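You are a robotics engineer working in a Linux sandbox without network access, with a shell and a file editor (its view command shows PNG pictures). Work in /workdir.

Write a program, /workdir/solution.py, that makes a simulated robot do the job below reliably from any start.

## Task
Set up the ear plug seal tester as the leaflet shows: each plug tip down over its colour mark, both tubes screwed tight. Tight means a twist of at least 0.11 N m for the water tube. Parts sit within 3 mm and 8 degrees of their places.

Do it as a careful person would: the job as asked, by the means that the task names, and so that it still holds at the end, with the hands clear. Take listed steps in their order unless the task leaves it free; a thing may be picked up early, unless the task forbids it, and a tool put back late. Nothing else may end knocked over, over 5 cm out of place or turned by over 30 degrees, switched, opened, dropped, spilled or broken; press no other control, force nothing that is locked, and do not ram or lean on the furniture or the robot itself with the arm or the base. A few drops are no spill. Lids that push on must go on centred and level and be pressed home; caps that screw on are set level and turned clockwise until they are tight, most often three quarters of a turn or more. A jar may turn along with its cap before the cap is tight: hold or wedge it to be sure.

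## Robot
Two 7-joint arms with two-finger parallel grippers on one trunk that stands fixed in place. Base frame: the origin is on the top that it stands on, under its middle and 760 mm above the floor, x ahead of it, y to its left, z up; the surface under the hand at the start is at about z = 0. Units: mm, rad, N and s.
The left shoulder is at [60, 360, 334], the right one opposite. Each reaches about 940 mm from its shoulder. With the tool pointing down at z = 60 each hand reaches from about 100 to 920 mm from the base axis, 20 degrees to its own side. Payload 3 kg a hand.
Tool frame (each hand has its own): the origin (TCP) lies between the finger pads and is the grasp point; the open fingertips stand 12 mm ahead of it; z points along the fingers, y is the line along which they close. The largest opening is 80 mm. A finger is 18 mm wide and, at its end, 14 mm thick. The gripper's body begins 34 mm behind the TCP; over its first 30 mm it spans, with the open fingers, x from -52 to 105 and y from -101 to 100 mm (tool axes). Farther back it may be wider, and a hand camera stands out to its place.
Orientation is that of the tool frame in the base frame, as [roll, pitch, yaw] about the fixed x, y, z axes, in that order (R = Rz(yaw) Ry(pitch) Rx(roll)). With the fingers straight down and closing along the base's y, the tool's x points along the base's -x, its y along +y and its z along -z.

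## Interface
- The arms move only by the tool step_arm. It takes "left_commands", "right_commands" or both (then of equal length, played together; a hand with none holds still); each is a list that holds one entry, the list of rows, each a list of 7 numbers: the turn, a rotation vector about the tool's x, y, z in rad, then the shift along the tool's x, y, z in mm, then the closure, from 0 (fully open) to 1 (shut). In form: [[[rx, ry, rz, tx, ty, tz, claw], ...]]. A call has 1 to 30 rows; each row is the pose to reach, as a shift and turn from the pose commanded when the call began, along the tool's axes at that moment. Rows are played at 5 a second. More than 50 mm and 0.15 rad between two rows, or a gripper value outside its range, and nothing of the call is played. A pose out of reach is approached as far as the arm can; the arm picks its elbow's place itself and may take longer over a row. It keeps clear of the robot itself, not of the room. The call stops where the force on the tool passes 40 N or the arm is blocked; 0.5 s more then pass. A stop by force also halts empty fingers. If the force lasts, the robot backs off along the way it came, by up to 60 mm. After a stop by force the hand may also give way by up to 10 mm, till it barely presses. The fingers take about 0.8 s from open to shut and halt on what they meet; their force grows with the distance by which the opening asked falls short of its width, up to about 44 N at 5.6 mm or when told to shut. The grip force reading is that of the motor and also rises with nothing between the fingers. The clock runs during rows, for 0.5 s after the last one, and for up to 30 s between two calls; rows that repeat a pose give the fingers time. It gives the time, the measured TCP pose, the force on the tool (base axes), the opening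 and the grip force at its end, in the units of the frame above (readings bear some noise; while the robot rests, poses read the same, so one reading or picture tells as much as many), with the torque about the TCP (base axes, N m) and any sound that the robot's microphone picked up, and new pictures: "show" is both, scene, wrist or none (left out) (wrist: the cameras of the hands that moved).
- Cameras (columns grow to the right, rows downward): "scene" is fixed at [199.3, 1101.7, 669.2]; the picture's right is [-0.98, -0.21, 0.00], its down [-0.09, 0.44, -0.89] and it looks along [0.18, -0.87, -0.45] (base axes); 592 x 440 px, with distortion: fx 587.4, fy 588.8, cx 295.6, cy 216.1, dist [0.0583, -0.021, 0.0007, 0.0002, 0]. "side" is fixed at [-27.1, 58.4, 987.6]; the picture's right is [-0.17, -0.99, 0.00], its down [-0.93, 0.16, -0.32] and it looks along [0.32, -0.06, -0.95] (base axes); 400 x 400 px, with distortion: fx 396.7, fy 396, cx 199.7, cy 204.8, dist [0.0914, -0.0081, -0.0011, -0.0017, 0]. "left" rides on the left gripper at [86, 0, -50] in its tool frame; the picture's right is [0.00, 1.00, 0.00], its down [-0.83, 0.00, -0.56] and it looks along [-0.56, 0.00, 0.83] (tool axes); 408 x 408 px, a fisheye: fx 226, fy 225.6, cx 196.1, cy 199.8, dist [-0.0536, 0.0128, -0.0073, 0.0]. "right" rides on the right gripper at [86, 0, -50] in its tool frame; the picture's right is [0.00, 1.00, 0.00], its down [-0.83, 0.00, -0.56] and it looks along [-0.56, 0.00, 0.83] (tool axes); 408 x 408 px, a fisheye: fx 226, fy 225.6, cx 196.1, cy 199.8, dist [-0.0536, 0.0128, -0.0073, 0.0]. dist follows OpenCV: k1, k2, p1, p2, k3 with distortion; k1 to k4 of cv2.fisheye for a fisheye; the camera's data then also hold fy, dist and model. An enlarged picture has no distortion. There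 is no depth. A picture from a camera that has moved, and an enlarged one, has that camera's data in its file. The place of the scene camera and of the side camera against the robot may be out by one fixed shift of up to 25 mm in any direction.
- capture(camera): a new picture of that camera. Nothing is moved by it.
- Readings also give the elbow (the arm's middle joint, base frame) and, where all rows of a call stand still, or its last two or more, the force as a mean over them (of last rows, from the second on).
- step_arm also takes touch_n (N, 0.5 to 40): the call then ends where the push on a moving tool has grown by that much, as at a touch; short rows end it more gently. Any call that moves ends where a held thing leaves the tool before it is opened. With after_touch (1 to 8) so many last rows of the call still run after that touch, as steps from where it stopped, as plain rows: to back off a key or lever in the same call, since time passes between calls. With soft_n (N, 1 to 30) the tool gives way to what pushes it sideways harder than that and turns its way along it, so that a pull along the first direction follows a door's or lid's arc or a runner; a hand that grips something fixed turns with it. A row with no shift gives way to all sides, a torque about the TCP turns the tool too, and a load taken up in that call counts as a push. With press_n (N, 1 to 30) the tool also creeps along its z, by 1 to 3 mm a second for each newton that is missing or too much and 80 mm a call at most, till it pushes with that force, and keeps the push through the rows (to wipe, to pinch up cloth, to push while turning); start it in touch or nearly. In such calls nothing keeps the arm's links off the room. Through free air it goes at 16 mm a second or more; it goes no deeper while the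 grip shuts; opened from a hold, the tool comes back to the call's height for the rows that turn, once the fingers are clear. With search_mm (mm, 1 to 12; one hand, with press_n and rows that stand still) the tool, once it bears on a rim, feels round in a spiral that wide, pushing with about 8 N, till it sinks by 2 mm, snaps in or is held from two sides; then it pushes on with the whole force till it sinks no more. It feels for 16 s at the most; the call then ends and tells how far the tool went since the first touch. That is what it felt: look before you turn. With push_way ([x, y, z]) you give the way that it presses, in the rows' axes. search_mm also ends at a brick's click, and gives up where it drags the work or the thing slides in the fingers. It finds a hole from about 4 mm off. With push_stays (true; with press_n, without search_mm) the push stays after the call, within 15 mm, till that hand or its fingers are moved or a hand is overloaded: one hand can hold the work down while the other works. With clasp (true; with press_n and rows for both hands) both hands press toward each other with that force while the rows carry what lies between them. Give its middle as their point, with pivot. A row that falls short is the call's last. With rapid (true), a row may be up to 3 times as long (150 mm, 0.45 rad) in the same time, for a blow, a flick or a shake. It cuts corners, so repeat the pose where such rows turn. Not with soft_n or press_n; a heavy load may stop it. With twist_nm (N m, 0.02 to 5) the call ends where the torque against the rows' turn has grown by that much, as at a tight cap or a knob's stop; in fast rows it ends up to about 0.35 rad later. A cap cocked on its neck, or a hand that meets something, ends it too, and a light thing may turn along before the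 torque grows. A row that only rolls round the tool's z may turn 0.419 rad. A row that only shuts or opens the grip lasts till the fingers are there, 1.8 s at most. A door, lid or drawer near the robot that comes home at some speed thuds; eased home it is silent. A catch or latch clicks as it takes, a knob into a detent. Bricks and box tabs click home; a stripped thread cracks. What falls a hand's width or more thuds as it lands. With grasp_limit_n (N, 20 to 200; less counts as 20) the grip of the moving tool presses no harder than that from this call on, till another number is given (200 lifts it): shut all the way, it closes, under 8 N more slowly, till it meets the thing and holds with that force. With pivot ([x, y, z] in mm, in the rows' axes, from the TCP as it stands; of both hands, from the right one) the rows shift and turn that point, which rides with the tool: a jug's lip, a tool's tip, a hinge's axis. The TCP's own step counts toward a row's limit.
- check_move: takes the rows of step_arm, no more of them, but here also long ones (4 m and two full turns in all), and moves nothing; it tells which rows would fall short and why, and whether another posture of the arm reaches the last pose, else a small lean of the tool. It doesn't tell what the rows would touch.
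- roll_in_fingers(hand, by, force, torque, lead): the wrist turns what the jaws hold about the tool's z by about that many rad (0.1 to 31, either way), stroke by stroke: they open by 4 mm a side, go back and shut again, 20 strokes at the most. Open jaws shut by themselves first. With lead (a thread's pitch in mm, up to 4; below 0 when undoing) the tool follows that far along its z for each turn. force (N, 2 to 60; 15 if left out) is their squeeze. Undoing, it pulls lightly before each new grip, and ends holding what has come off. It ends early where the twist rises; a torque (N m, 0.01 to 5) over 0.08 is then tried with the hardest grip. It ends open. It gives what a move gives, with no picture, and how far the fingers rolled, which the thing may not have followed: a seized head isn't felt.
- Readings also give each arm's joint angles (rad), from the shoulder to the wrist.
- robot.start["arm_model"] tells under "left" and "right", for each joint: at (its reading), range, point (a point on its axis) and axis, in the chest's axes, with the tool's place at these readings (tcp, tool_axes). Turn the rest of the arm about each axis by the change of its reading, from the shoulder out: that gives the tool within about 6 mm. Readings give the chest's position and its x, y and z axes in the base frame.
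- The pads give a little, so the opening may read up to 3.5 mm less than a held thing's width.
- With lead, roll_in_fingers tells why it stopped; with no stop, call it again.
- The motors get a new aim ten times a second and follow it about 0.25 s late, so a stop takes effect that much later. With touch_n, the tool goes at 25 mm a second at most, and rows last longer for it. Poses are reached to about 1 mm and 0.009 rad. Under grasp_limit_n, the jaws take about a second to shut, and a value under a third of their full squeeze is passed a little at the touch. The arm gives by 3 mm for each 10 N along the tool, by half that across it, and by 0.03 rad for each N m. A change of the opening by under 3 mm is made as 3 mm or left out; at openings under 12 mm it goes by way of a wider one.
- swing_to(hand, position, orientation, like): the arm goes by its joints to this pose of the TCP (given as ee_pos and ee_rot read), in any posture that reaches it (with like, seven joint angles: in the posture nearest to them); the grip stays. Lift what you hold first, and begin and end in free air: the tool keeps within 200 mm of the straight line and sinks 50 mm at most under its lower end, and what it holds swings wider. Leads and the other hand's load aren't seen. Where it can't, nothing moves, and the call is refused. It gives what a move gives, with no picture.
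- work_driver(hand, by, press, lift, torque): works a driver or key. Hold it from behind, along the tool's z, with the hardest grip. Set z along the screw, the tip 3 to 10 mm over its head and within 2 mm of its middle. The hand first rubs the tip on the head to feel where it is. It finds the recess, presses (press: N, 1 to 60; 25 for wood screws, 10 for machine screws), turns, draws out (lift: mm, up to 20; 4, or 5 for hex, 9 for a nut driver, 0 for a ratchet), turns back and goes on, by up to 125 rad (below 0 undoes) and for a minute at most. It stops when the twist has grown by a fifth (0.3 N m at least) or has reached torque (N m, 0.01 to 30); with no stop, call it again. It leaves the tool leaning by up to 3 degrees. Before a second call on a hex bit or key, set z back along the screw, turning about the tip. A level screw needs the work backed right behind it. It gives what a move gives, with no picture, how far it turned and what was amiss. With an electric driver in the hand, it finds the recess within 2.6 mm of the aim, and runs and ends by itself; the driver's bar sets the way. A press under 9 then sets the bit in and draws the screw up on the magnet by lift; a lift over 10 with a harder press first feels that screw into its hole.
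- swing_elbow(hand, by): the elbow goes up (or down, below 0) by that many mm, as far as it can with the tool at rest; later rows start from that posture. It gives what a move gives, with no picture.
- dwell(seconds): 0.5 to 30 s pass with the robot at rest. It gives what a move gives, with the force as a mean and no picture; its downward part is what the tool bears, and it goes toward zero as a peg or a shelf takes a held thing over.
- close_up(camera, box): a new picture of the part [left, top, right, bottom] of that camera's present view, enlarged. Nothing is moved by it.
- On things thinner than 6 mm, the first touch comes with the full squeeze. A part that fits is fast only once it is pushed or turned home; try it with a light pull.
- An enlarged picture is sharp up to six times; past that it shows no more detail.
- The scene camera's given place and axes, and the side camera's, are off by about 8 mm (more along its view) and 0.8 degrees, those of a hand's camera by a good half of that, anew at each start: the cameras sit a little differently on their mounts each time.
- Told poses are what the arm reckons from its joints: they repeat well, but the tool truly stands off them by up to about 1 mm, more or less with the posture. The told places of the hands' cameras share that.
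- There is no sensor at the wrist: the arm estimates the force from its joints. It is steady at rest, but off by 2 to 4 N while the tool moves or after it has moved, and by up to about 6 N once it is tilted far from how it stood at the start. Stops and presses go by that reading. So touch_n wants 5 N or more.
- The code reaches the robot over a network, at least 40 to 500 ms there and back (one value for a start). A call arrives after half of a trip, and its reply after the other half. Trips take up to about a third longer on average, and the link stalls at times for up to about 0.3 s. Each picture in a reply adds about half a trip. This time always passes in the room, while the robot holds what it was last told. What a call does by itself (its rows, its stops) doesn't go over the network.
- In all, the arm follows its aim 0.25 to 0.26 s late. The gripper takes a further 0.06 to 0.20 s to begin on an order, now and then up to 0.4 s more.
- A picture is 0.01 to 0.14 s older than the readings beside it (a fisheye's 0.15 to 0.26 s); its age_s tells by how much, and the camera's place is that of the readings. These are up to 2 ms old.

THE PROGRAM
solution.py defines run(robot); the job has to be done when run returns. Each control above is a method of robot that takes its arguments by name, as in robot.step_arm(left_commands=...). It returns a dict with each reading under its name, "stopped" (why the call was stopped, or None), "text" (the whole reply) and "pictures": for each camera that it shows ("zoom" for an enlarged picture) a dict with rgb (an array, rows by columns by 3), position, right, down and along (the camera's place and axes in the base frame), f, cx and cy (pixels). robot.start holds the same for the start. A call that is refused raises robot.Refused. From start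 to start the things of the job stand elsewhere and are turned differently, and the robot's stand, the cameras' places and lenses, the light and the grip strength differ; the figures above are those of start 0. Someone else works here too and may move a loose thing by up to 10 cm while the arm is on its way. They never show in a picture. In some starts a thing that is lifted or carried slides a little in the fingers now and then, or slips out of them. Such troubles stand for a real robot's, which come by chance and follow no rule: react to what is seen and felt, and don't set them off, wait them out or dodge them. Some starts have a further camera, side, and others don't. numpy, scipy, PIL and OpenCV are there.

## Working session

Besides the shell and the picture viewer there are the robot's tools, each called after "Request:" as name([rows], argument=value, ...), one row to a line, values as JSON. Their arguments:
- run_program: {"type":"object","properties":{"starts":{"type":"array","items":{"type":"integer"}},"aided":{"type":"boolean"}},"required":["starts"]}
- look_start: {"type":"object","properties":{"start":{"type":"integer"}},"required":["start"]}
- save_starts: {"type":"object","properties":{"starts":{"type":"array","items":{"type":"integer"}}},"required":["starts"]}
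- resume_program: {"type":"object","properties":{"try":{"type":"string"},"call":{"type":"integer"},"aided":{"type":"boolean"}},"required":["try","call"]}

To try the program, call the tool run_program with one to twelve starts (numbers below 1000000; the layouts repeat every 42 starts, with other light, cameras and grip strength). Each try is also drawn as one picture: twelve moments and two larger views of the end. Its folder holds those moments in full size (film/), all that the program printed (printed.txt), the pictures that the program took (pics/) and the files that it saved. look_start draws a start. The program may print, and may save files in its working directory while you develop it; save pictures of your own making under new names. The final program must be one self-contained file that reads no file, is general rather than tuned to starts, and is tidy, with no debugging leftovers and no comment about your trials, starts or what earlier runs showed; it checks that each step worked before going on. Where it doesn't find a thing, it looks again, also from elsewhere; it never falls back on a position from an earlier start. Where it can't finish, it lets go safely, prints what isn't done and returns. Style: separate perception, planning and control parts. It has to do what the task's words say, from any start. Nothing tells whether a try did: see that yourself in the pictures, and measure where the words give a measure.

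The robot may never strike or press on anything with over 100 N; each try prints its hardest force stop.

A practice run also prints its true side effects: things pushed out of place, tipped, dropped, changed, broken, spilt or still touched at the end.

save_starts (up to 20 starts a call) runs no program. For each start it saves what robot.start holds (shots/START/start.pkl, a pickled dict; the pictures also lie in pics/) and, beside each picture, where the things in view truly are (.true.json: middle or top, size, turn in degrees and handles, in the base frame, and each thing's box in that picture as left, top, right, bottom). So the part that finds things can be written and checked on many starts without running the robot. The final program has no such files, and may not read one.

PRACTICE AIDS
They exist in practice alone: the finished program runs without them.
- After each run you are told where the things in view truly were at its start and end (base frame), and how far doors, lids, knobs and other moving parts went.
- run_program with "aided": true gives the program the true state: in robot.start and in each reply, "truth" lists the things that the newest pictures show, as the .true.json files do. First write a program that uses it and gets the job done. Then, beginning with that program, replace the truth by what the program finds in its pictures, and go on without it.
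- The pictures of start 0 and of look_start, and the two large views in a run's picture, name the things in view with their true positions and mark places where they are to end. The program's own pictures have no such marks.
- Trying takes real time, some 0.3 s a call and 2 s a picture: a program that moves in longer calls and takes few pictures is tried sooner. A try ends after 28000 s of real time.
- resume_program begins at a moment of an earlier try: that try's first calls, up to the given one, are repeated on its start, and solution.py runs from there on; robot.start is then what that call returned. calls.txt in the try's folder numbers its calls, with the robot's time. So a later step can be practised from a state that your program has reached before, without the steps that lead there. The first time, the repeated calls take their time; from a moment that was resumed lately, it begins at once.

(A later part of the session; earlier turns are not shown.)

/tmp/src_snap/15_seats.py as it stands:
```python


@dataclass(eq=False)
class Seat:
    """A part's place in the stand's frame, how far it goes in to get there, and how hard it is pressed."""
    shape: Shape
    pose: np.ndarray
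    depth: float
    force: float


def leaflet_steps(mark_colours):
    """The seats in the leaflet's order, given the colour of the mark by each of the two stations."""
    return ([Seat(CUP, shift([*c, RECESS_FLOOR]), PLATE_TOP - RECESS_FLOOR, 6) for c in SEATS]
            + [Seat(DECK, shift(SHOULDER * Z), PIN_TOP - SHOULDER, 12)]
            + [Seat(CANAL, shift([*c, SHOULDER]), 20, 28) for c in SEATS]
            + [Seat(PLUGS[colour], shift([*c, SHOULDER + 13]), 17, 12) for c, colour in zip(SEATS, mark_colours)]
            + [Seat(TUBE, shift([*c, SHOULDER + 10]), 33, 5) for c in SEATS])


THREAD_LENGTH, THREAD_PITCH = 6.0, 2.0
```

Request:
run_program(starts=[43,46,47,75], aided=true)

```text
start 43: the program ran to its end; ended at 6 s after 4 calls; force stops 0; side effects: none; picture: runs/014_start43/film.png
truly, at the start (base frame, mm): tester deck middle [381.0, 230.0, 27.0], turned -90.0 degrees; drip cup middle [302.0, 329.0, 29.0], turned -4.0 degrees; model ear canal middle [499.0, -135.0, 15.0], turned 57.0 degrees; test ear plug middle [200.0, -217.0, 15.0], turned 132.0 degrees; drip cup middle [240.0, 287.0, 29.0], turned 158.0 degrees; model ear canal middle [394.0, -249.0, 24.0], turned 60.0 degrees; test ear plug middle [377.0, -342.0, 24.0], turned -10.0 degrees; water tube middle [332.0, -146.0, 46.0], turned 6.0 degrees; water tube middle [308.0, -297.0, 46.0], turned 110.0 degrees; tester leaflet middle [560.0, 135.0, 133.0], turned -90.0 degrees; laptop power plug middle [463.0, -468.0, 78.0], turned -154.0 degrees; camera cable middle [414.0, -531.0, 132.0]; slash key middle [502.0, -505.0, 78.0], slid to -0.0 (shut 0.0, open 1.0); usb plug middle [540.0, -426.0, 47.0], turned -154.0 degrees; laptop power button middle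 [470.0, -524.0, 91.0], slid to -0.0 (shut 0.0, open 1.0); enter key middle [521.0, -502.0, 71.0], slid to -0.0 (shut 0.0, open 1.0)
truly, at the end (base frame, mm): tester deck middle [381.0, 230.0, 27.0], turned -90.0 degrees; drip cup middle [302.0, 329.0, 29.0], turned -4.0 degrees; model ear canal middle [499.0, -135.0, 15.0], turned 57.0 degrees; test ear plug middle [200.0, -217.0, 15.0], turned 132.0 degrees; drip cup middle [240.0, 287.0, 29.0], turned 158.0 degrees; model ear canal middle [394.0, -249.0, 24.0], turned 60.0 degrees; test ear plug middle [377.0, -342.0, 24.0], turned -10.0 degrees; water tube middle [332.0, -146.0, 46.0], turned 6.0 degrees; water tube middle [308.0, -297.0, 46.0], turned 110.0 degrees; camera swivel arm middle [306.0, -585.0, 383.0], turned to -0.0 degrees (shut -90.0, open 90.0); camera head middle [303.0, -596.0, 386.0], turned to -0.0 degrees (shut -45.0, open 45.0); pocket camera middle [300.0, -601.0, 334.0], turned -112.0 degrees; mobile phone middle [253.0, -655.0, 324.0], turned -112.0 degrees; table tripod middle [301.0, -578.0, 182.0], turned -90.0 degrees
truly, parts that move: slash key slides from 0 (shut) to 1 (open) mm: -0 at the start, -0 to -0 on the way, -0 at the end; laptop power button slides from 0 (shut) to 1 (open) mm: -0 at the start, -0 to -0 on the way, -0 at the end; enter key slides from 0 (shut) to 1 (open) mm: -0 at the start, -0 to -0 on the way, -0 at the end; camera swivel arm turns from -90 (shut) to 90 (open) degrees: -0 at the start, -0 to -0 on the way, -0 at the end; camera head turns from -45 (shut) to 45 (open) degrees: -0 at the start, -0 to -0 on the way, -0 at the end
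Not fitted: drip cup, drip cup, deck, ear canal, ear canal, yellow plug, black plug, water tube, water tube.
Traceback (most recent call last):
  File "solution.py", line 1785, in run
    try: _run(robot)
         ~~~~^^^^^^^
  File "solution.py", line 1719, in run
    fitter.work()
    ~~~~~~~~~~~^^
  File "solution.py", line 1688, in work
    known, tries = False, collections.Counter()
                          ^^^^^^^^^^^
NameError: name 'collections' is not defined. Did you forget to import 'collections'?

t 6 wall 8 pics 0

start 46: the program ran to its end; ended at 8 s after 4 calls; force stops 0; side effects: none; picture: runs/014_start46/film.png
truly, at the start (base frame, mm): tester deck middle [196.0, 122.0, 17.0], turned -93.0 degrees; drip cup middle [302.0, 238.0, 29.0], turned 0.0 degrees; model ear canal middle [493.0, -155.0, 15.0], turned 33.0 degrees; test ear plug middle [365.0, -240.0, 24.0], turned 73.0 degrees; drip cup middle [319.0, 297.0, 29.0], turned -115.0 degrees; model ear canal middle [295.0, -280.0, 24.0], turned 143.0 degrees; test ear plug middle [297.0, -355.0, 15.0], turned 39.0 degrees; water tube middle [420.0, -146.0, 46.0], turned 90.0 degrees; water tube middle [358.0, -339.0, 46.0], turned -37.0 degrees; tester leaflet middle [560.0, 135.0, 133.0], turned -90.0 degrees; camera cable middle [414.0, -531.0, 132.0]; laptop power plug middle [463.0, -468.0, 78.0], turned -154.0 degrees; camera swivel arm middle [306.0, -585.0, 383.0], turned to -0.0 degrees (shut -90.0, open 90.0); pocket camera middle [300.0, -601.0, 334.0], turned -112.0 degrees; laptop power button middle [470.0, -524.0, 91.0], slid to -0.0 (shut 0.0, open 1.0); camera head middle [303.0, -595.0, 386.0], turned to -0.0 degrees (shut -45.0, open 45.0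)
truly, at the end (base frame, mm): tester deck middle [196.0, 122.0, 17.0], turned -93.0 degrees; drip cup middle [302.0, 238.0, 29.0], turned 0.0 degrees; model ear canal middle [493.0, -155.0, 15.0], turned 33.0 degrees; test ear plug middle [365.0, -240.0, 24.0], turned 73.0 degrees; drip cup middle [319.0, 297.0, 29.0], turned -115.0 degrees; model ear canal middle [295.0, -280.0, 24.0], turned 143.0 degrees; test ear plug middle [297.0, -355.0, 15.0], turned 39.0 degrees; water tube middle [420.0, -146.0, 46.0], turned 90.0 degrees; water tube middle [358.0, -339.0, 46.0], turned -37.0 degrees; camera swivel arm middle [306.0, -585.0, 383.0], turned to -0.0 degrees (shut -90.0, open 90.0); camera head middle [303.0, -595.0, 386.0], turned to -0.0 degrees (shut -45.0, open 45.0); pocket camera middle [300.0, -601.0, 334.0], turned -112.0 degrees; mobile phone middle [253.0, -654.0, 324.0], turned -112.0 degrees; table tripod middle [301.0, -577.0, 182.0], turned -90.0 degrees
truly, parts that move: camera swivel arm turns from -90 (shut) to 90 (open) degrees: -0 at the start, -0 to -0 on the way, -0 at the end; laptop power button slides from 0 (shut) to 1 (open) mm: -0 at the start, -0 to -0 on the way, -0 at the end; camera head turns from -45 (shut) to 45 (open) degrees: -0 at the start, -0 to -0 on the way, -0 at the end; slash key slides from 0 (shut) to 1 (open) mm: -0 at the start, -0 to -0 on the way, -0 at the end
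Not fitted: drip cup, drip cup, deck, ear canal, ear canal, yellow plug, black plug, water tube, water tube.
Traceback (most recent call last):
  File "solution.py", line 1785, in run
    try: _run(robot)
         ~~~~^^^^^^^
  File "solution.py", line 1719, in run
    fitter.work()
    ~~~~~~~~~~~^^
  File "solution.py", line 1688, in work
    known, tries = False, collections.Counter()
                          ^^^^^^^^^^^
NameError: name 'collections' is not defined. Did you forget to import 'collections'?

t 8 wall 12 pics 0

start 47: the program ran to its end; ended at 8 s after 4 calls; force stops 0; side effects: none; picture: runs/014_start47/film.png
truly, at the start (base frame, mm): tester deck middle [367.0, 292.0, 27.0], turned -109.0 degrees; drip cup middle [190.0, 113.0, 25.0], turned 54.0 degrees; model ear canal middle [414.0, 74.0, 24.0], turned 134.0 degrees; test ear plug middle [190.0, -77.0, 6.0], turned 58.0 degrees; drip cup middle [264.0, 260.0, 29.0], turned 30.0 degrees; model ear canal middle [217.0, -26.0, 24.0], turned 110.0 degrees; test ear plug middle [260.0, -276.0, 24.0], turned -149.0 degrees; water tube middle [317.0, -178.0, 46.0], turned -75.0 degrees; water tube middle [368.0, -278.0, 46.0], turned -16.0 degrees; tester leaflet middle [560.0, 135.0, 133.0], turned -90.0 degrees; usb plug middle [540.0, -426.0, 47.0], turned -154.0 degrees; right key middle [552.0, -481.0, 58.0], slid to -0.0 (shut 0.0, open 1.0); laptop power plug middle [463.0, -468.0, 78.0], turned -154.0 degrees; esc key middle [540.0, -499.0, 64.0], slid to -0.0 (shut 0.0, open 1.0); enter key middle [521.0, -502.0, 71.0], slid to -0.0 (shut 0.0, open 1.0); down key middle [560.0, -498.0, 58.0], slid to -0.0 (shut 0.0, open 1.0)
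truly, at the end (base frame, mm): tester deck middle [367.0, 292.0, 27.0], turned -109.0 degrees; drip cup middle [190.0, 113.0, 25.0], turned 54.0 degrees; model ear canal middle [414.0, 74.0, 24.0], turned 134.0 degrees; test ear plug middle [190.0, -77.0, 6.0], turned 58.0 degrees; drip cup middle [264.0, 260.0, 29.0], turned 30.0 degrees; model ear canal middle [217.0, -26.0, 24.0], turned 110.0 degrees; test ear plug middle [260.0, -276.0, 24.0], turned -149.0 degrees; water tube middle [317.0, -178.0, 46.0], turned -75.0 degrees; water tube middle [368.0, -278.0, 46.0], turned -16.0 degrees; camera swivel arm middle [306.0, -585.0, 383.0], turned to -0.0 degrees (shut -90.0, open 90.0); camera head middle [303.0, -595.0, 386.0], turned to -0.0 degrees (shut -45.0, open 45.0); pocket camera middle [300.0, -601.0, 334.0], turned -112.0 degrees; mobile phone middle [253.0, -654.0, 324.0], turned -112.0 degrees; table tripod middle [301.0, -577.0, 182.0], turned -90.0 degrees
truly, parts that move: right key slides from 0 (shut) to 1 (open) mm: -0 at the start, -0 to -0 on the way, -0 at the end; esc key slides from 0 (shut) to 1 (open) mm: -0 at the start, -0 to -0 on the way, -0 at the end; enter key slides from 0 (shut) to 1 (open) mm: -0 at the start, -0 to -0 on the way, -0 at the end; down key slides from 0 (shut) to 1 (open) mm: -0 at the start, -0 to -0 on the way, -0 at the end; slash key slides from 0 (shut) to 1 (open) mm: -0 at the start, -0 to -0 on the way, -0 at the end; camera swivel arm turns from -90 (shut) to 90 (open) degrees: -0 at the start, -0 to -0 on the way, -0 at the end; camera head turns from -45 (shut) to 45 (open) degrees: -0 at the start, -0 to -0 on the way, -0 at the end
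Not fitted: drip cup, drip cup, deck, ear canal, ear canal, yellow plug, black plug, water tube, water tube.
Traceback (most recent call last):
  File "solution.py", line 1785, in run
    try: _run(robot)
         ~~~~^^^^^^^
  File "solution.py", line 1719, in run
    fitter.work()
    ~~~~~~~~~~~^^
  File "solution.py", line 1688, in work
    known, tries = False, collections.Counter()
                          ^^^^^^^^^^^
NameError: name 'collections' is not defined. Did you forget to import 'collections'?

t 7 wall 9 pics 0

start 75: the program ran to its end; ended at 8 s after 4 calls; force stops 0; side effects: none; picture: runs/014_start75/film.png
truly, at the start (base frame, mm): tester deck middle [389.0, 329.0, 22.0], turned -99.0 degrees; drip cup middle [304.0, 315.0, 29.0], turned -68.0 degrees; model ear canal middle [381.0, 101.0, 24.0], turned 38.0 degrees; test ear plug middle [270.0, -365.0, 6.0], turned -172.0 degrees; drip cup middle [163.0, 194.0, 18.0], turned -85.0 degrees; model ear canal middle [247.0, -126.0, 24.0], turned -32.0 degrees; test ear plug middle [350.0, -299.0, 24.0], turned 127.0 degrees; water tube middle [408.0, -4.0, 46.0], turned -153.0 degrees; water tube middle [137.0, -212.0, 18.0], turned -101.0 degrees; tester leaflet middle [561.0, 134.0, 133.0], turned -91.0 degrees; ear plug case lid middle [653.0, -137.0, 28.0], turned to 26.0 degrees (shut 0.0, open 170.0); usb plug middle [540.0, -426.0, 47.0], turned -154.0 degrees; laptop power plug middle [463.0, -468.0, 78.0], turned -154.0 degrees; ear plug case middle [655.0, -136.0, 8.0], turned -73.0 degrees; right mouse button middle [448.0, -404.0, 25.0], slid to -0.0 (shut 0.0, open 1.0); computer mouse middle [474.0, -401.0, 17.0], turned -141.0 degrees
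truly, at the end (base frame, mm): tester deck middle [389.0, 329.0, 22.0], turned -99.0 degrees; drip cup middle [304.0, 315.0, 29.0], turned -68.0 degrees; model ear canal middle [381.0, 101.0, 24.0], turned 38.0 degrees; test ear plug middle [270.0, -365.0, 6.0], turned -172.0 degrees; drip cup middle [163.0, 194.0, 18.0], turned -85.0 degrees; model ear canal middle [247.0, -126.0, 24.0], turned -32.0 degrees; test ear plug middle [350.0, -299.0, 24.0], turned 127.0 degrees; water tube middle [408.0, -4.0, 46.0], turned -153.0 degrees; water tube middle [137.0, -212.0, 18.0], turned -101.0 degrees; camera swivel arm middle [306.0, -585.0, 383.0], turned to -0.0 degrees (shut -90.0, open 90.0); camera head middle [303.0, -596.0, 386.0], turned to -0.0 degrees (shut -45.0, open 45.0); pocket camera middle [300.0, -601.0, 334.0], turned -112.0 degrees; mobile phone middle [253.0, -655.0, 324.0], turned -112.0 degrees; table tripod middle [301.0, -578.0, 182.0], turned -90.0 degrees
truly, parts that move: ear plug case lid turns from 0 (shut) to 170 (open) degrees: 26 at the start, 26 to 26 on the way, 26 at the end; right mouse button slides from 0 (shut) to 1 (open) mm: -0 at the start, -0 to -0 on the way, -0 at the end; right key slides from 0 (shut) to 1 (open) mm: -0 at the start, -0 to -0 on the way, -0 at the end; slash key slides from 0 (shut) to 1 (open) mm: -0 at the start, -0 to -0 on the way, -0 at the end; camera swivel arm turns from -90 (shut) to 90 (open) degrees: -0 at the start, -0 to -0 on the way, -0 at the end; camera head turns from -45 (shut) to 45 (open) degrees: -0 at the start, -0 to -0 on the way, -0 at the end
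Not fitted: drip cup, drip cup, deck, ear canal, ear canal, yellow plug, black plug, water tube, water tube.
Traceback (most recent call last):
  File "solution.py", line 1785, in run
    try: _run(robot)
         ~~~~^^^^^^^
  File "solution.py", line 1719, in run
    fitter.work()
    ~~~~~~~~~~~^^
  File "solution.py", line 1688, in work
    known, tries = False, collections.Counter()
                          ^^^^^^^^^^^
NameError: name 'collections' is not defined. Did you forget to import 'collections'?

t 8 wall 11 pics 0
```

```bash
cd /workdir/dev && wc -l src/*.py tail.py && cat mkdev.sh && cat src/00_head.py src/05_solid.py src/10_shapes.py src/15_seats.py
```

```text
   98 src/00_head.py
   68 src/05_solid.py
  133 src/10_shapes.py
   22 src/15_seats.py
  289 src/20_edges.py
  122 src/30_scene.py
  224 src/40_kin.py
  200 src/50_plan.py
  131 src/60_arm.py
  434 src/70_job.py
   68 tail.py
 1789 total
cat /workdir/dev/src/*.py /workdir/dev/tail.py > /workdir/solution.py; python -m py_compile /workdir/solution.py; python -m pyflakes /workdir/solution.py 2>/dev/null
"""Sets up the ear plug seal tester: cups, deck, ear canals, plugs and water tubes, in that order.

Units are mm, rad, N and s. A pose is a 4 x 4 matrix in the base frame unless it is named otherwise.
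"""
import functools
import heapq
import itertools
from dataclasses import dataclass, field

import cv2
import numpy as np
from numpy.lib.stride_tricks import sliding_window_view
from scipy.optimize import least_squares
from scipy.spatial.transform import Rotation

# ======================================================================================
# Geometry
# ======================================================================================

X, Y, Z = np.eye(3)


def norm(v):
    return np.linalg.norm(v, axis=-1)


def unit(v):
    return v / np.maximum(norm(v), 1e-12)[..., None]


def turn(axis, angle, centre=(0.0, 0.0, 0.0)):
    """The pose (or poses, for many angles) that turns about an axis through a centre."""
    angle = np.asarray(angle, float)[..., None, None]
    cross = np.cross(np.eye(3), axis)
    out = np.tile(np.eye(4), angle.shape[:-2] + (1, 1))
    out[..., :3, :3] += np.sin(angle) * cross + (1 - np.cos(angle)) * (cross @ cross)
    out[..., :3, 3] = centre - out[..., :3, :3] @ centre
    return out


def shift(offset):
    offset = np.asarray(offset, float)
    out = np.tile(np.eye(4), offset.shape[:-1] + (1, 1))
    out[..., :3, 3] = offset
    return out


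def from_step(step):
    """The pose given by a rotation vector and a shift, six numbers in all."""
    out = shift(step[3:6])
    out[:3, :3] = cv2.Rodrigues(np.array(step[:3], float))[0]
    return out


def to_step(pose):
    return np.r_[Rotation.from_matrix(pose[:3, :3]).as_rotvec(), pose[:3, 3]]


def inverse(pose):
    return np.linalg.inv(pose)


def apply(pose, points):
    """Points (n, 3) carried by a pose, or by each of many poses."""
    return points @ np.swapaxes(pose[..., :3, :3], -1, -2) + pose[..., None, :3, 3]


def spot(pose, point=(0.0, 0.0, 0.0)):
    """Where one point of a posed frame lies."""
    return pose[..., :3, :3] @ np.asarray(point, float) + pose[..., :3, 3]


def angle_between(a, b):
    return np.arccos(np.clip(np.sum(unit(a) * unit(b), -1), -1, 1))


def swing(a, b, centre=(0.0, 0.0, 0.0)):
    """The least turn that takes direction a to direction b."""
    axis = np.cross(a, b)
    if norm(axis) < 1e-9:
        axis = np.cross(a, X if abs(a[0]) < 0.9 else Y)
    return turn(unit(axis), angle_between(a, b), centre)


def along(origin, axis):
    """A pose at an origin whose z is the given axis."""
    return shift(origin) @ swing(Z, unit(np.asarray(axis, float)))


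def heading(angle):
    return np.stack([np.cos(angle), np.sin(angle), np.zeros_like(angle, float)], -1)


def around(count):
    return np.linspace(-np.pi, np.pi, count, endpoint=False)


DOWN = turn(Y, np.pi)


def surface_distance(local, half, rounded):
    """The signed distance of points from a box or cylinder, given in its own frame."""
    (x, y, z), (a, b, c) = np.moveaxis(np.abs(local), -1, 0), np.moveaxis(half, -1, 0)
    x, y, z = np.sqrt(x * x + rounded * y * y) - a, y - b - 1e6 * rounded, z - c
    outside = np.sqrt(np.maximum(x, 0) ** 2 + np.maximum(y, 0) ** 2 + np.maximum(z, 0) ** 2)
    return outside + np.minimum(np.maximum(np.maximum(x, y), z), 0)


@functools.cache
def surface_points(half, rounded, spacing):
    """Points along a box's edges, or over a cylinder's wall."""
    marks = [np.linspace(-h, h, int(np.ceil(2 * h / spacing)) + 1) for h in half]
    if rounded:
        ring = half[0] * heading(around(max(8, 3 * len(marks[0]))))
        return np.concatenate([ring + z * Z for z in marks[2]])
    grid = np.stack(np.meshgrid(*marks), -1).reshape(-1, 3)
    return grid[np.isclose(np.abs(grid), half).sum(1) >= 2]


class Solid:
    """A box, or with `rounded` an upright cylinder, grown by `pad` on all sides."""

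    def __init__(self, pose, half, rounded=False, pad=0.0, spacing=11.0):
        self.pose, self.half = pose, np.asarray(half, float)
        self.rounded, self.pad, self.spacing = rounded, pad, spacing

    def moved(self, pose):
        return Solid(pose @ self.pose, self.half, self.rounded, self.pad, self.spacing)

    def padded(self, pad):
        return Solid(self.pose, self.half, self.rounded, self.pad + pad, self.spacing)

    def local(self, points):
        return (points - self.pose[:3, 3]) @ self.pose[:3, :3]

    def distance(self, points):
        return surface_distance(self.local(points), self.half, self.rounded) - self.pad

    def cuts(self, eye, points):
        """Whether the solid stands in the line of sight from the eye to each point."""
        start = self.local(points)
        way = self.local(eye) - start + 1e-9
        enter, leave = 0.0, 1.0
        for i in range(2 * self.rounded, 3):
            middle, spread = -start[..., i] / way[..., i], self.half[i] / np.abs(way[..., i])
            enter, leave = np.maximum(enter, middle - spread), np.minimum(leave, middle + spread)
        if self.rounded:
            (x, y, _), (dx, dy, _) = np.moveaxis(start, -1, 0), np.moveaxis(way, -1, 0)
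            run = dx * dx + dy * dy
            middle = -(x * dx + y * dy) / run
            spread = np.sqrt(np.maximum(middle ** 2 - (x * x + y * y - self.half[0] ** 2) / run, 0))
            enter, leave = np.maximum(enter, middle - spread), np.minimum(leave, middle + spread)
        return enter < leave

    def points(self):
        return apply(self.pose, surface_points(tuple(self.half), self.rounded, self.spacing))


def block(x, y, z, **options):
    """The box that spans the given ranges."""
    span = np.sort(np.array([x, y, z], float))
    return Solid(shift(span.mean(1)), np.ptp(span, axis=1) / 2, **options)


def drum(radius, z, centre=(0.0, 0.0), **options):
    return Solid(shift([*centre, np.mean(z)]), [radius, radius, np.ptp(z) / 2], True, **options)


# ======================================================================================
# The parts of the tester
# ======================================================================================

def circle(radius, z, centre=(0.0, 0.0), count=32, printed=False):
    """Edge samples of a level circle: point, tangent and, for a printed line, the way it faces."""
    out = heading(around(count))
    return np.stack([np.array([*centre, z]) + radius * out, np.cross(Z, out), printed * out], 1)


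def oblong(half, corner, z, spacing, centre=(0.0, 0.0)):
    """Edge samples of the straight sides of a level rectangle with rounded corners."""
    samples = []
    for out, run, (offset, length) in ((X, Y, half), (-X, Y, half), (Y, X, half[::-1]), (-Y, X, half[::-1])):
        for way in np.linspace(corner - length, length - corner, 1 + int(2 * (length - corner) / spacing)):
            samples.append([np.array([*centre, z]) + offset * out + way * run, run, 0 * out])
    return np.array(samples)


def wall(low, high, count, centre=(0.0, 0.0)):
    """Samples of the two outlines of a cone between two (z, radius) pairs: centre, radius, slope, side."""
    slope = (high[1] - low[1]) / (high[0] - low[0])
    levels = np.linspace(low, high, 2 * count + 1)[1::2]
    return np.array([[*centre, z, radius, slope, side] for z, radius in levels for side in (-1, 1)])


def dots(radius, z, centre=(0.0, 0.0), count=8):
    return circle(radius, z, centre, count)[:, 0]


class Shape:
    """A kind of part as the cameras see it. Its frame's origin is under its middle and z points up."""

    def __init__(self, name, rims, walls, opaque, colours, solids, grain, lying_tilt=90.0):
        self.name, self.rims, self.walls = name, np.concatenate(rims), np.concatenate(walls)
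        self.opaque, self.solids, self.grain, self.lying_tilt = opaque, solids, grain, lying_tilt
        self.colours = {colour: np.concatenate(points) for colour, points in colours.items()}
        self.surface = np.concatenate([solid.points() for solid in solids])
        self.height = self.surface[:, 2].max()
        self.middle = self.height / 2 * Z
        self.radius = norm(self.surface[:, :2]).max()
        self.is_line = np.r_[self.rims[:, 2].any(1), np.zeros(len(self.walls), bool)]
        self.is_round = all(solid.rounded for solid in solids)

    def edges(self, eye):
        """Points and tangents of the edges, and how plainly each shows from the eye (or from many eyes)."""
        eye = eye[..., None, :]
        centre, (radius, slope, side) = self.walls[:, :3], self.walls[:, 3:].T
        x, y, z = np.moveaxis(eye - centre, -1, 0)
        cosine = (radius + slope * z) / (np.hypot(x, y) + 1e-9)
        out = heading(np.arctan2(y, x) + side * np.arccos(np.clip(cosine, -1, 1)))
        rim, run, facing = (self.rims[:, i] + 0 * eye for i in range(3))
        points = np.concatenate([rim, centre + radius[:, None] * out], -2)
        tangents = np.concatenate([run, Z + slope[:, None] * out], -2)
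        seen = np.concatenate([np.sum(facing * (eye - rim), -1) >= 0, np.abs(cosine) < 1], -1)
        for solid in self.opaque:
            seen &= ~solid.cuts(eye, points)
        return points, tangents, seen * np.sin(angle_between(tangents, eye - points))


SEATS = [(0.0, 34.0), (0.0, -34.0)]
POSTS = [(0.0, 74.0), (0.0, -74.0)]
MARKS = [(-34.0, 34.0), (-34.0, -34.0)]
PLATE_TOP, RECESS_FLOOR, SHOULDER, PIN_TOP = 13.0, 9.0, 58.0, 76.0

STAND = Shape(
    "stand",
    rims=[oblong((45.2, 95.1), 9, 11.5, 12, (-3, 0))]
    + [circle(5.9, PLATE_TOP, c, 16) for c in MARKS] + [oblong((8.1, 17.1), 3, PLATE_TOP, 4, c) for c in MARKS]
    + [circle(19.6, 11.4, c, 16) for c in SEATS] + [circle(6.5, SHOULDER - 1, c, 12) for c in POSTS],
    walls=[wall((20, 6.5), (56, 6.5), 4, c) for c in POSTS] + [wall((60, 3), (73, 3), 4, c) for c in POSTS],
    opaque=[drum(r, (0, z), c) for c in POSTS for r, z in ((6.3, SHOULDER - 1.2), (2.8, PIN_TOP - 1))],
    colours={"white": [dots(2, PLATE_TOP, (x, y + d), 4) for x, y in MARKS for d in (-11.5, 11.5)]},
    solids=[block((-48, 42), (-95, 95), (0, PLATE_TOP))]
    + [drum(r, (0, z), c) for c in POSTS for r, z in ((6.5, SHOULDER), (3, PIN_TOP))],
    grain=2.5)

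DECK = Shape(
    "deck",
    rims=[oblong((24.05, 86.05), 8, z, 9) for z in (0.8, 9.7)] + [circle(3.2, 10, c, 12) for c in POSTS]
    + [circle(r, z, c, 20) for c in SEATS for r, z in ((10.15, 20), (14.05, 20), (14.1, 11.2))],
    walls=[wall((11, 14.15), (19, 14.15), 2, c) for c in SEATS],
    opaque=[block((-23.95, 23.95), (-85.95, 85.95), (0.9, 9.6))] + [drum(13.9, (9, 19.9), c) for c in SEATS],
    colours={"blue": [dots(12.2, 19, c) for c in SEATS],
             "white": [dots(12, 10, (0, y), 4) for y in (-68, 0, 68)]},
    solids=[block((-24, 24), (-86, 86), (0, 10))] + [drum(14.3, (10, 20), c) for c in SEATS],
    grain=2.5)

CUP = Shape(
    "drip cup",
    rims=[circle(18, 0.1), circle(18, 40), circle(16.6, 40, count=16), circle(16.6, 3, count=16)]
    + [circle(18.1, z, count=24, printed=True) for z in (10.6, 18.6, 26.6)],
    walls=[wall((0, 18), (40, 18), 12)],
    opaque=[], colours={}, solids=[drum(18, (0, 40))], grain=1.3)

TUBE = Shape(
    "water tube",
    rims=[circle(19.35, 0.1), circle(19.3, 15.9), circle(16.95, 74), circle(14.5, 74, count=16)]
    + [circle(17.15, z, count=20, printed=True) for z in (43.8, 53.8, 63.8)],
    walls=[wall((0, 19.4), (16, 19.4), 5), wall((17, 16.9), (74, 16.9), 14)],
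    opaque=[drum(19.2, (0.2, 15.8))],
    colours={"blue": [dots(17.5, z) for z in (4, 12)]},
    solids=[drum(19.4, (0, 16)), drum(17, (16, 74))], grain=1.8, lying_tilt=92.3)

CANAL = Shape(
    "ear canal",
    rims=[circle(9.95, 0.75, count=24), circle(13, 20.1), circle(12.95, 29.4), circle(7.8, 30, count=20)],
    walls=[wall((1, 10), (20, 10), 8), wall((20, 13), (29.3, 13), 4)],
    opaque=[drum(9.9, (0.8, 21)), drum(12.9, (20.15, 29.35)), drum(12.2, (21, 29.9))],
    colours={"peach": [dots(7, 4), dots(8, 14), dots(10.5, 23), dots(10.5, 29)]},
    solids=[drum(10, (0, 20), spacing=7), drum(13, (20, 30), spacing=7)], grain=1.2, lying_tilt=82.0)


def plug_shape(colour, flanges):
    """An ear plug, tip down: its flanges, each from one (z, radius) pair to another, and its stem."""
    cores = [drum(radius - 0.15, (z, high[0] - 0.1))
             for low, high in flanges for z, radius in np.linspace(low, high, 5)[1::2]]
    return Shape(
        f"{colour} plug",
        rims=[circle(2.3, 0.1, count=12), circle(3.15, 29.3, count=16), circle(2.4, 30, count=12)]
        + [circle(radius, z, count=int(4 * radius)) for _, (z, radius) in flanges],
        walls=[wall(low, high, 3) for low, high in flanges]
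        + [wall((16, 2.7), (20, 2.7), 3), wall((20.5, 3.1), (29.3, 3.1), 5)],
        opaque=[drum(2.2, (0.2, 29.9)), drum(2.9, (20.5, 29.2))] + cores,
        colours={colour: [dots(r, z, count=4) for r, z in ((1.5, 2), (3, 8), (4.5, 12.5), (1, 19), (1.5, 28))]},
        solids=[drum(r, z, spacing=5) for r, z in ((3.2, (0, 5)), (4.6, (5, 11)), (6.2, (11, 14)), (3.2, (14, 30)))],
        grain=0.7, lying_tilt=79.0)


PLUGS = {"yellow": plug_shape("yellow", [((0.5, 2.7), (4.5, 4.2)), ((5.2, 3.6), (9.1, 5.25)), ((9.8, 4.5), (13.7, 6.2))]),
         "black": plug_shape("black", [((0.5, 2.8), (7, 4.75)), ((7.5, 4.0), (13.8, 6.2))])}


@dataclass(eq=False)
class Seat:
    """A part's place in the stand's frame, how far it goes in, how hard it is pressed, and its thread's length."""
    shape: Shape
    pose: np.ndarray
    depth: float
    force: float
    thread: float = 0.0


def leaflet_steps(mark_colours):
    """The seats in the leaflet's order, given the colour of the mark by each of the two stations."""
    return ([Seat(CUP, shift([*c, RECESS_FLOOR]), PLATE_TOP - RECESS_FLOOR, 6) for c in SEATS]
            + [Seat(DECK, shift(SHOULDER * Z), PIN_TOP - SHOULDER, 12)]
            + [Seat(CANAL, shift([*c, SHOULDER]), 20, 28) for c in SEATS]
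            + [Seat(PLUGS[colour], shift([*c, SHOULDER + 13]), 17, 12) for c, colour in zip(SEATS, mark_colours)]
            + [Seat(TUBE, shift([*c, SHOULDER + 10]), 33, 5, thread=6) for c in SEATS])


THREAD_PITCH = 2.0
```

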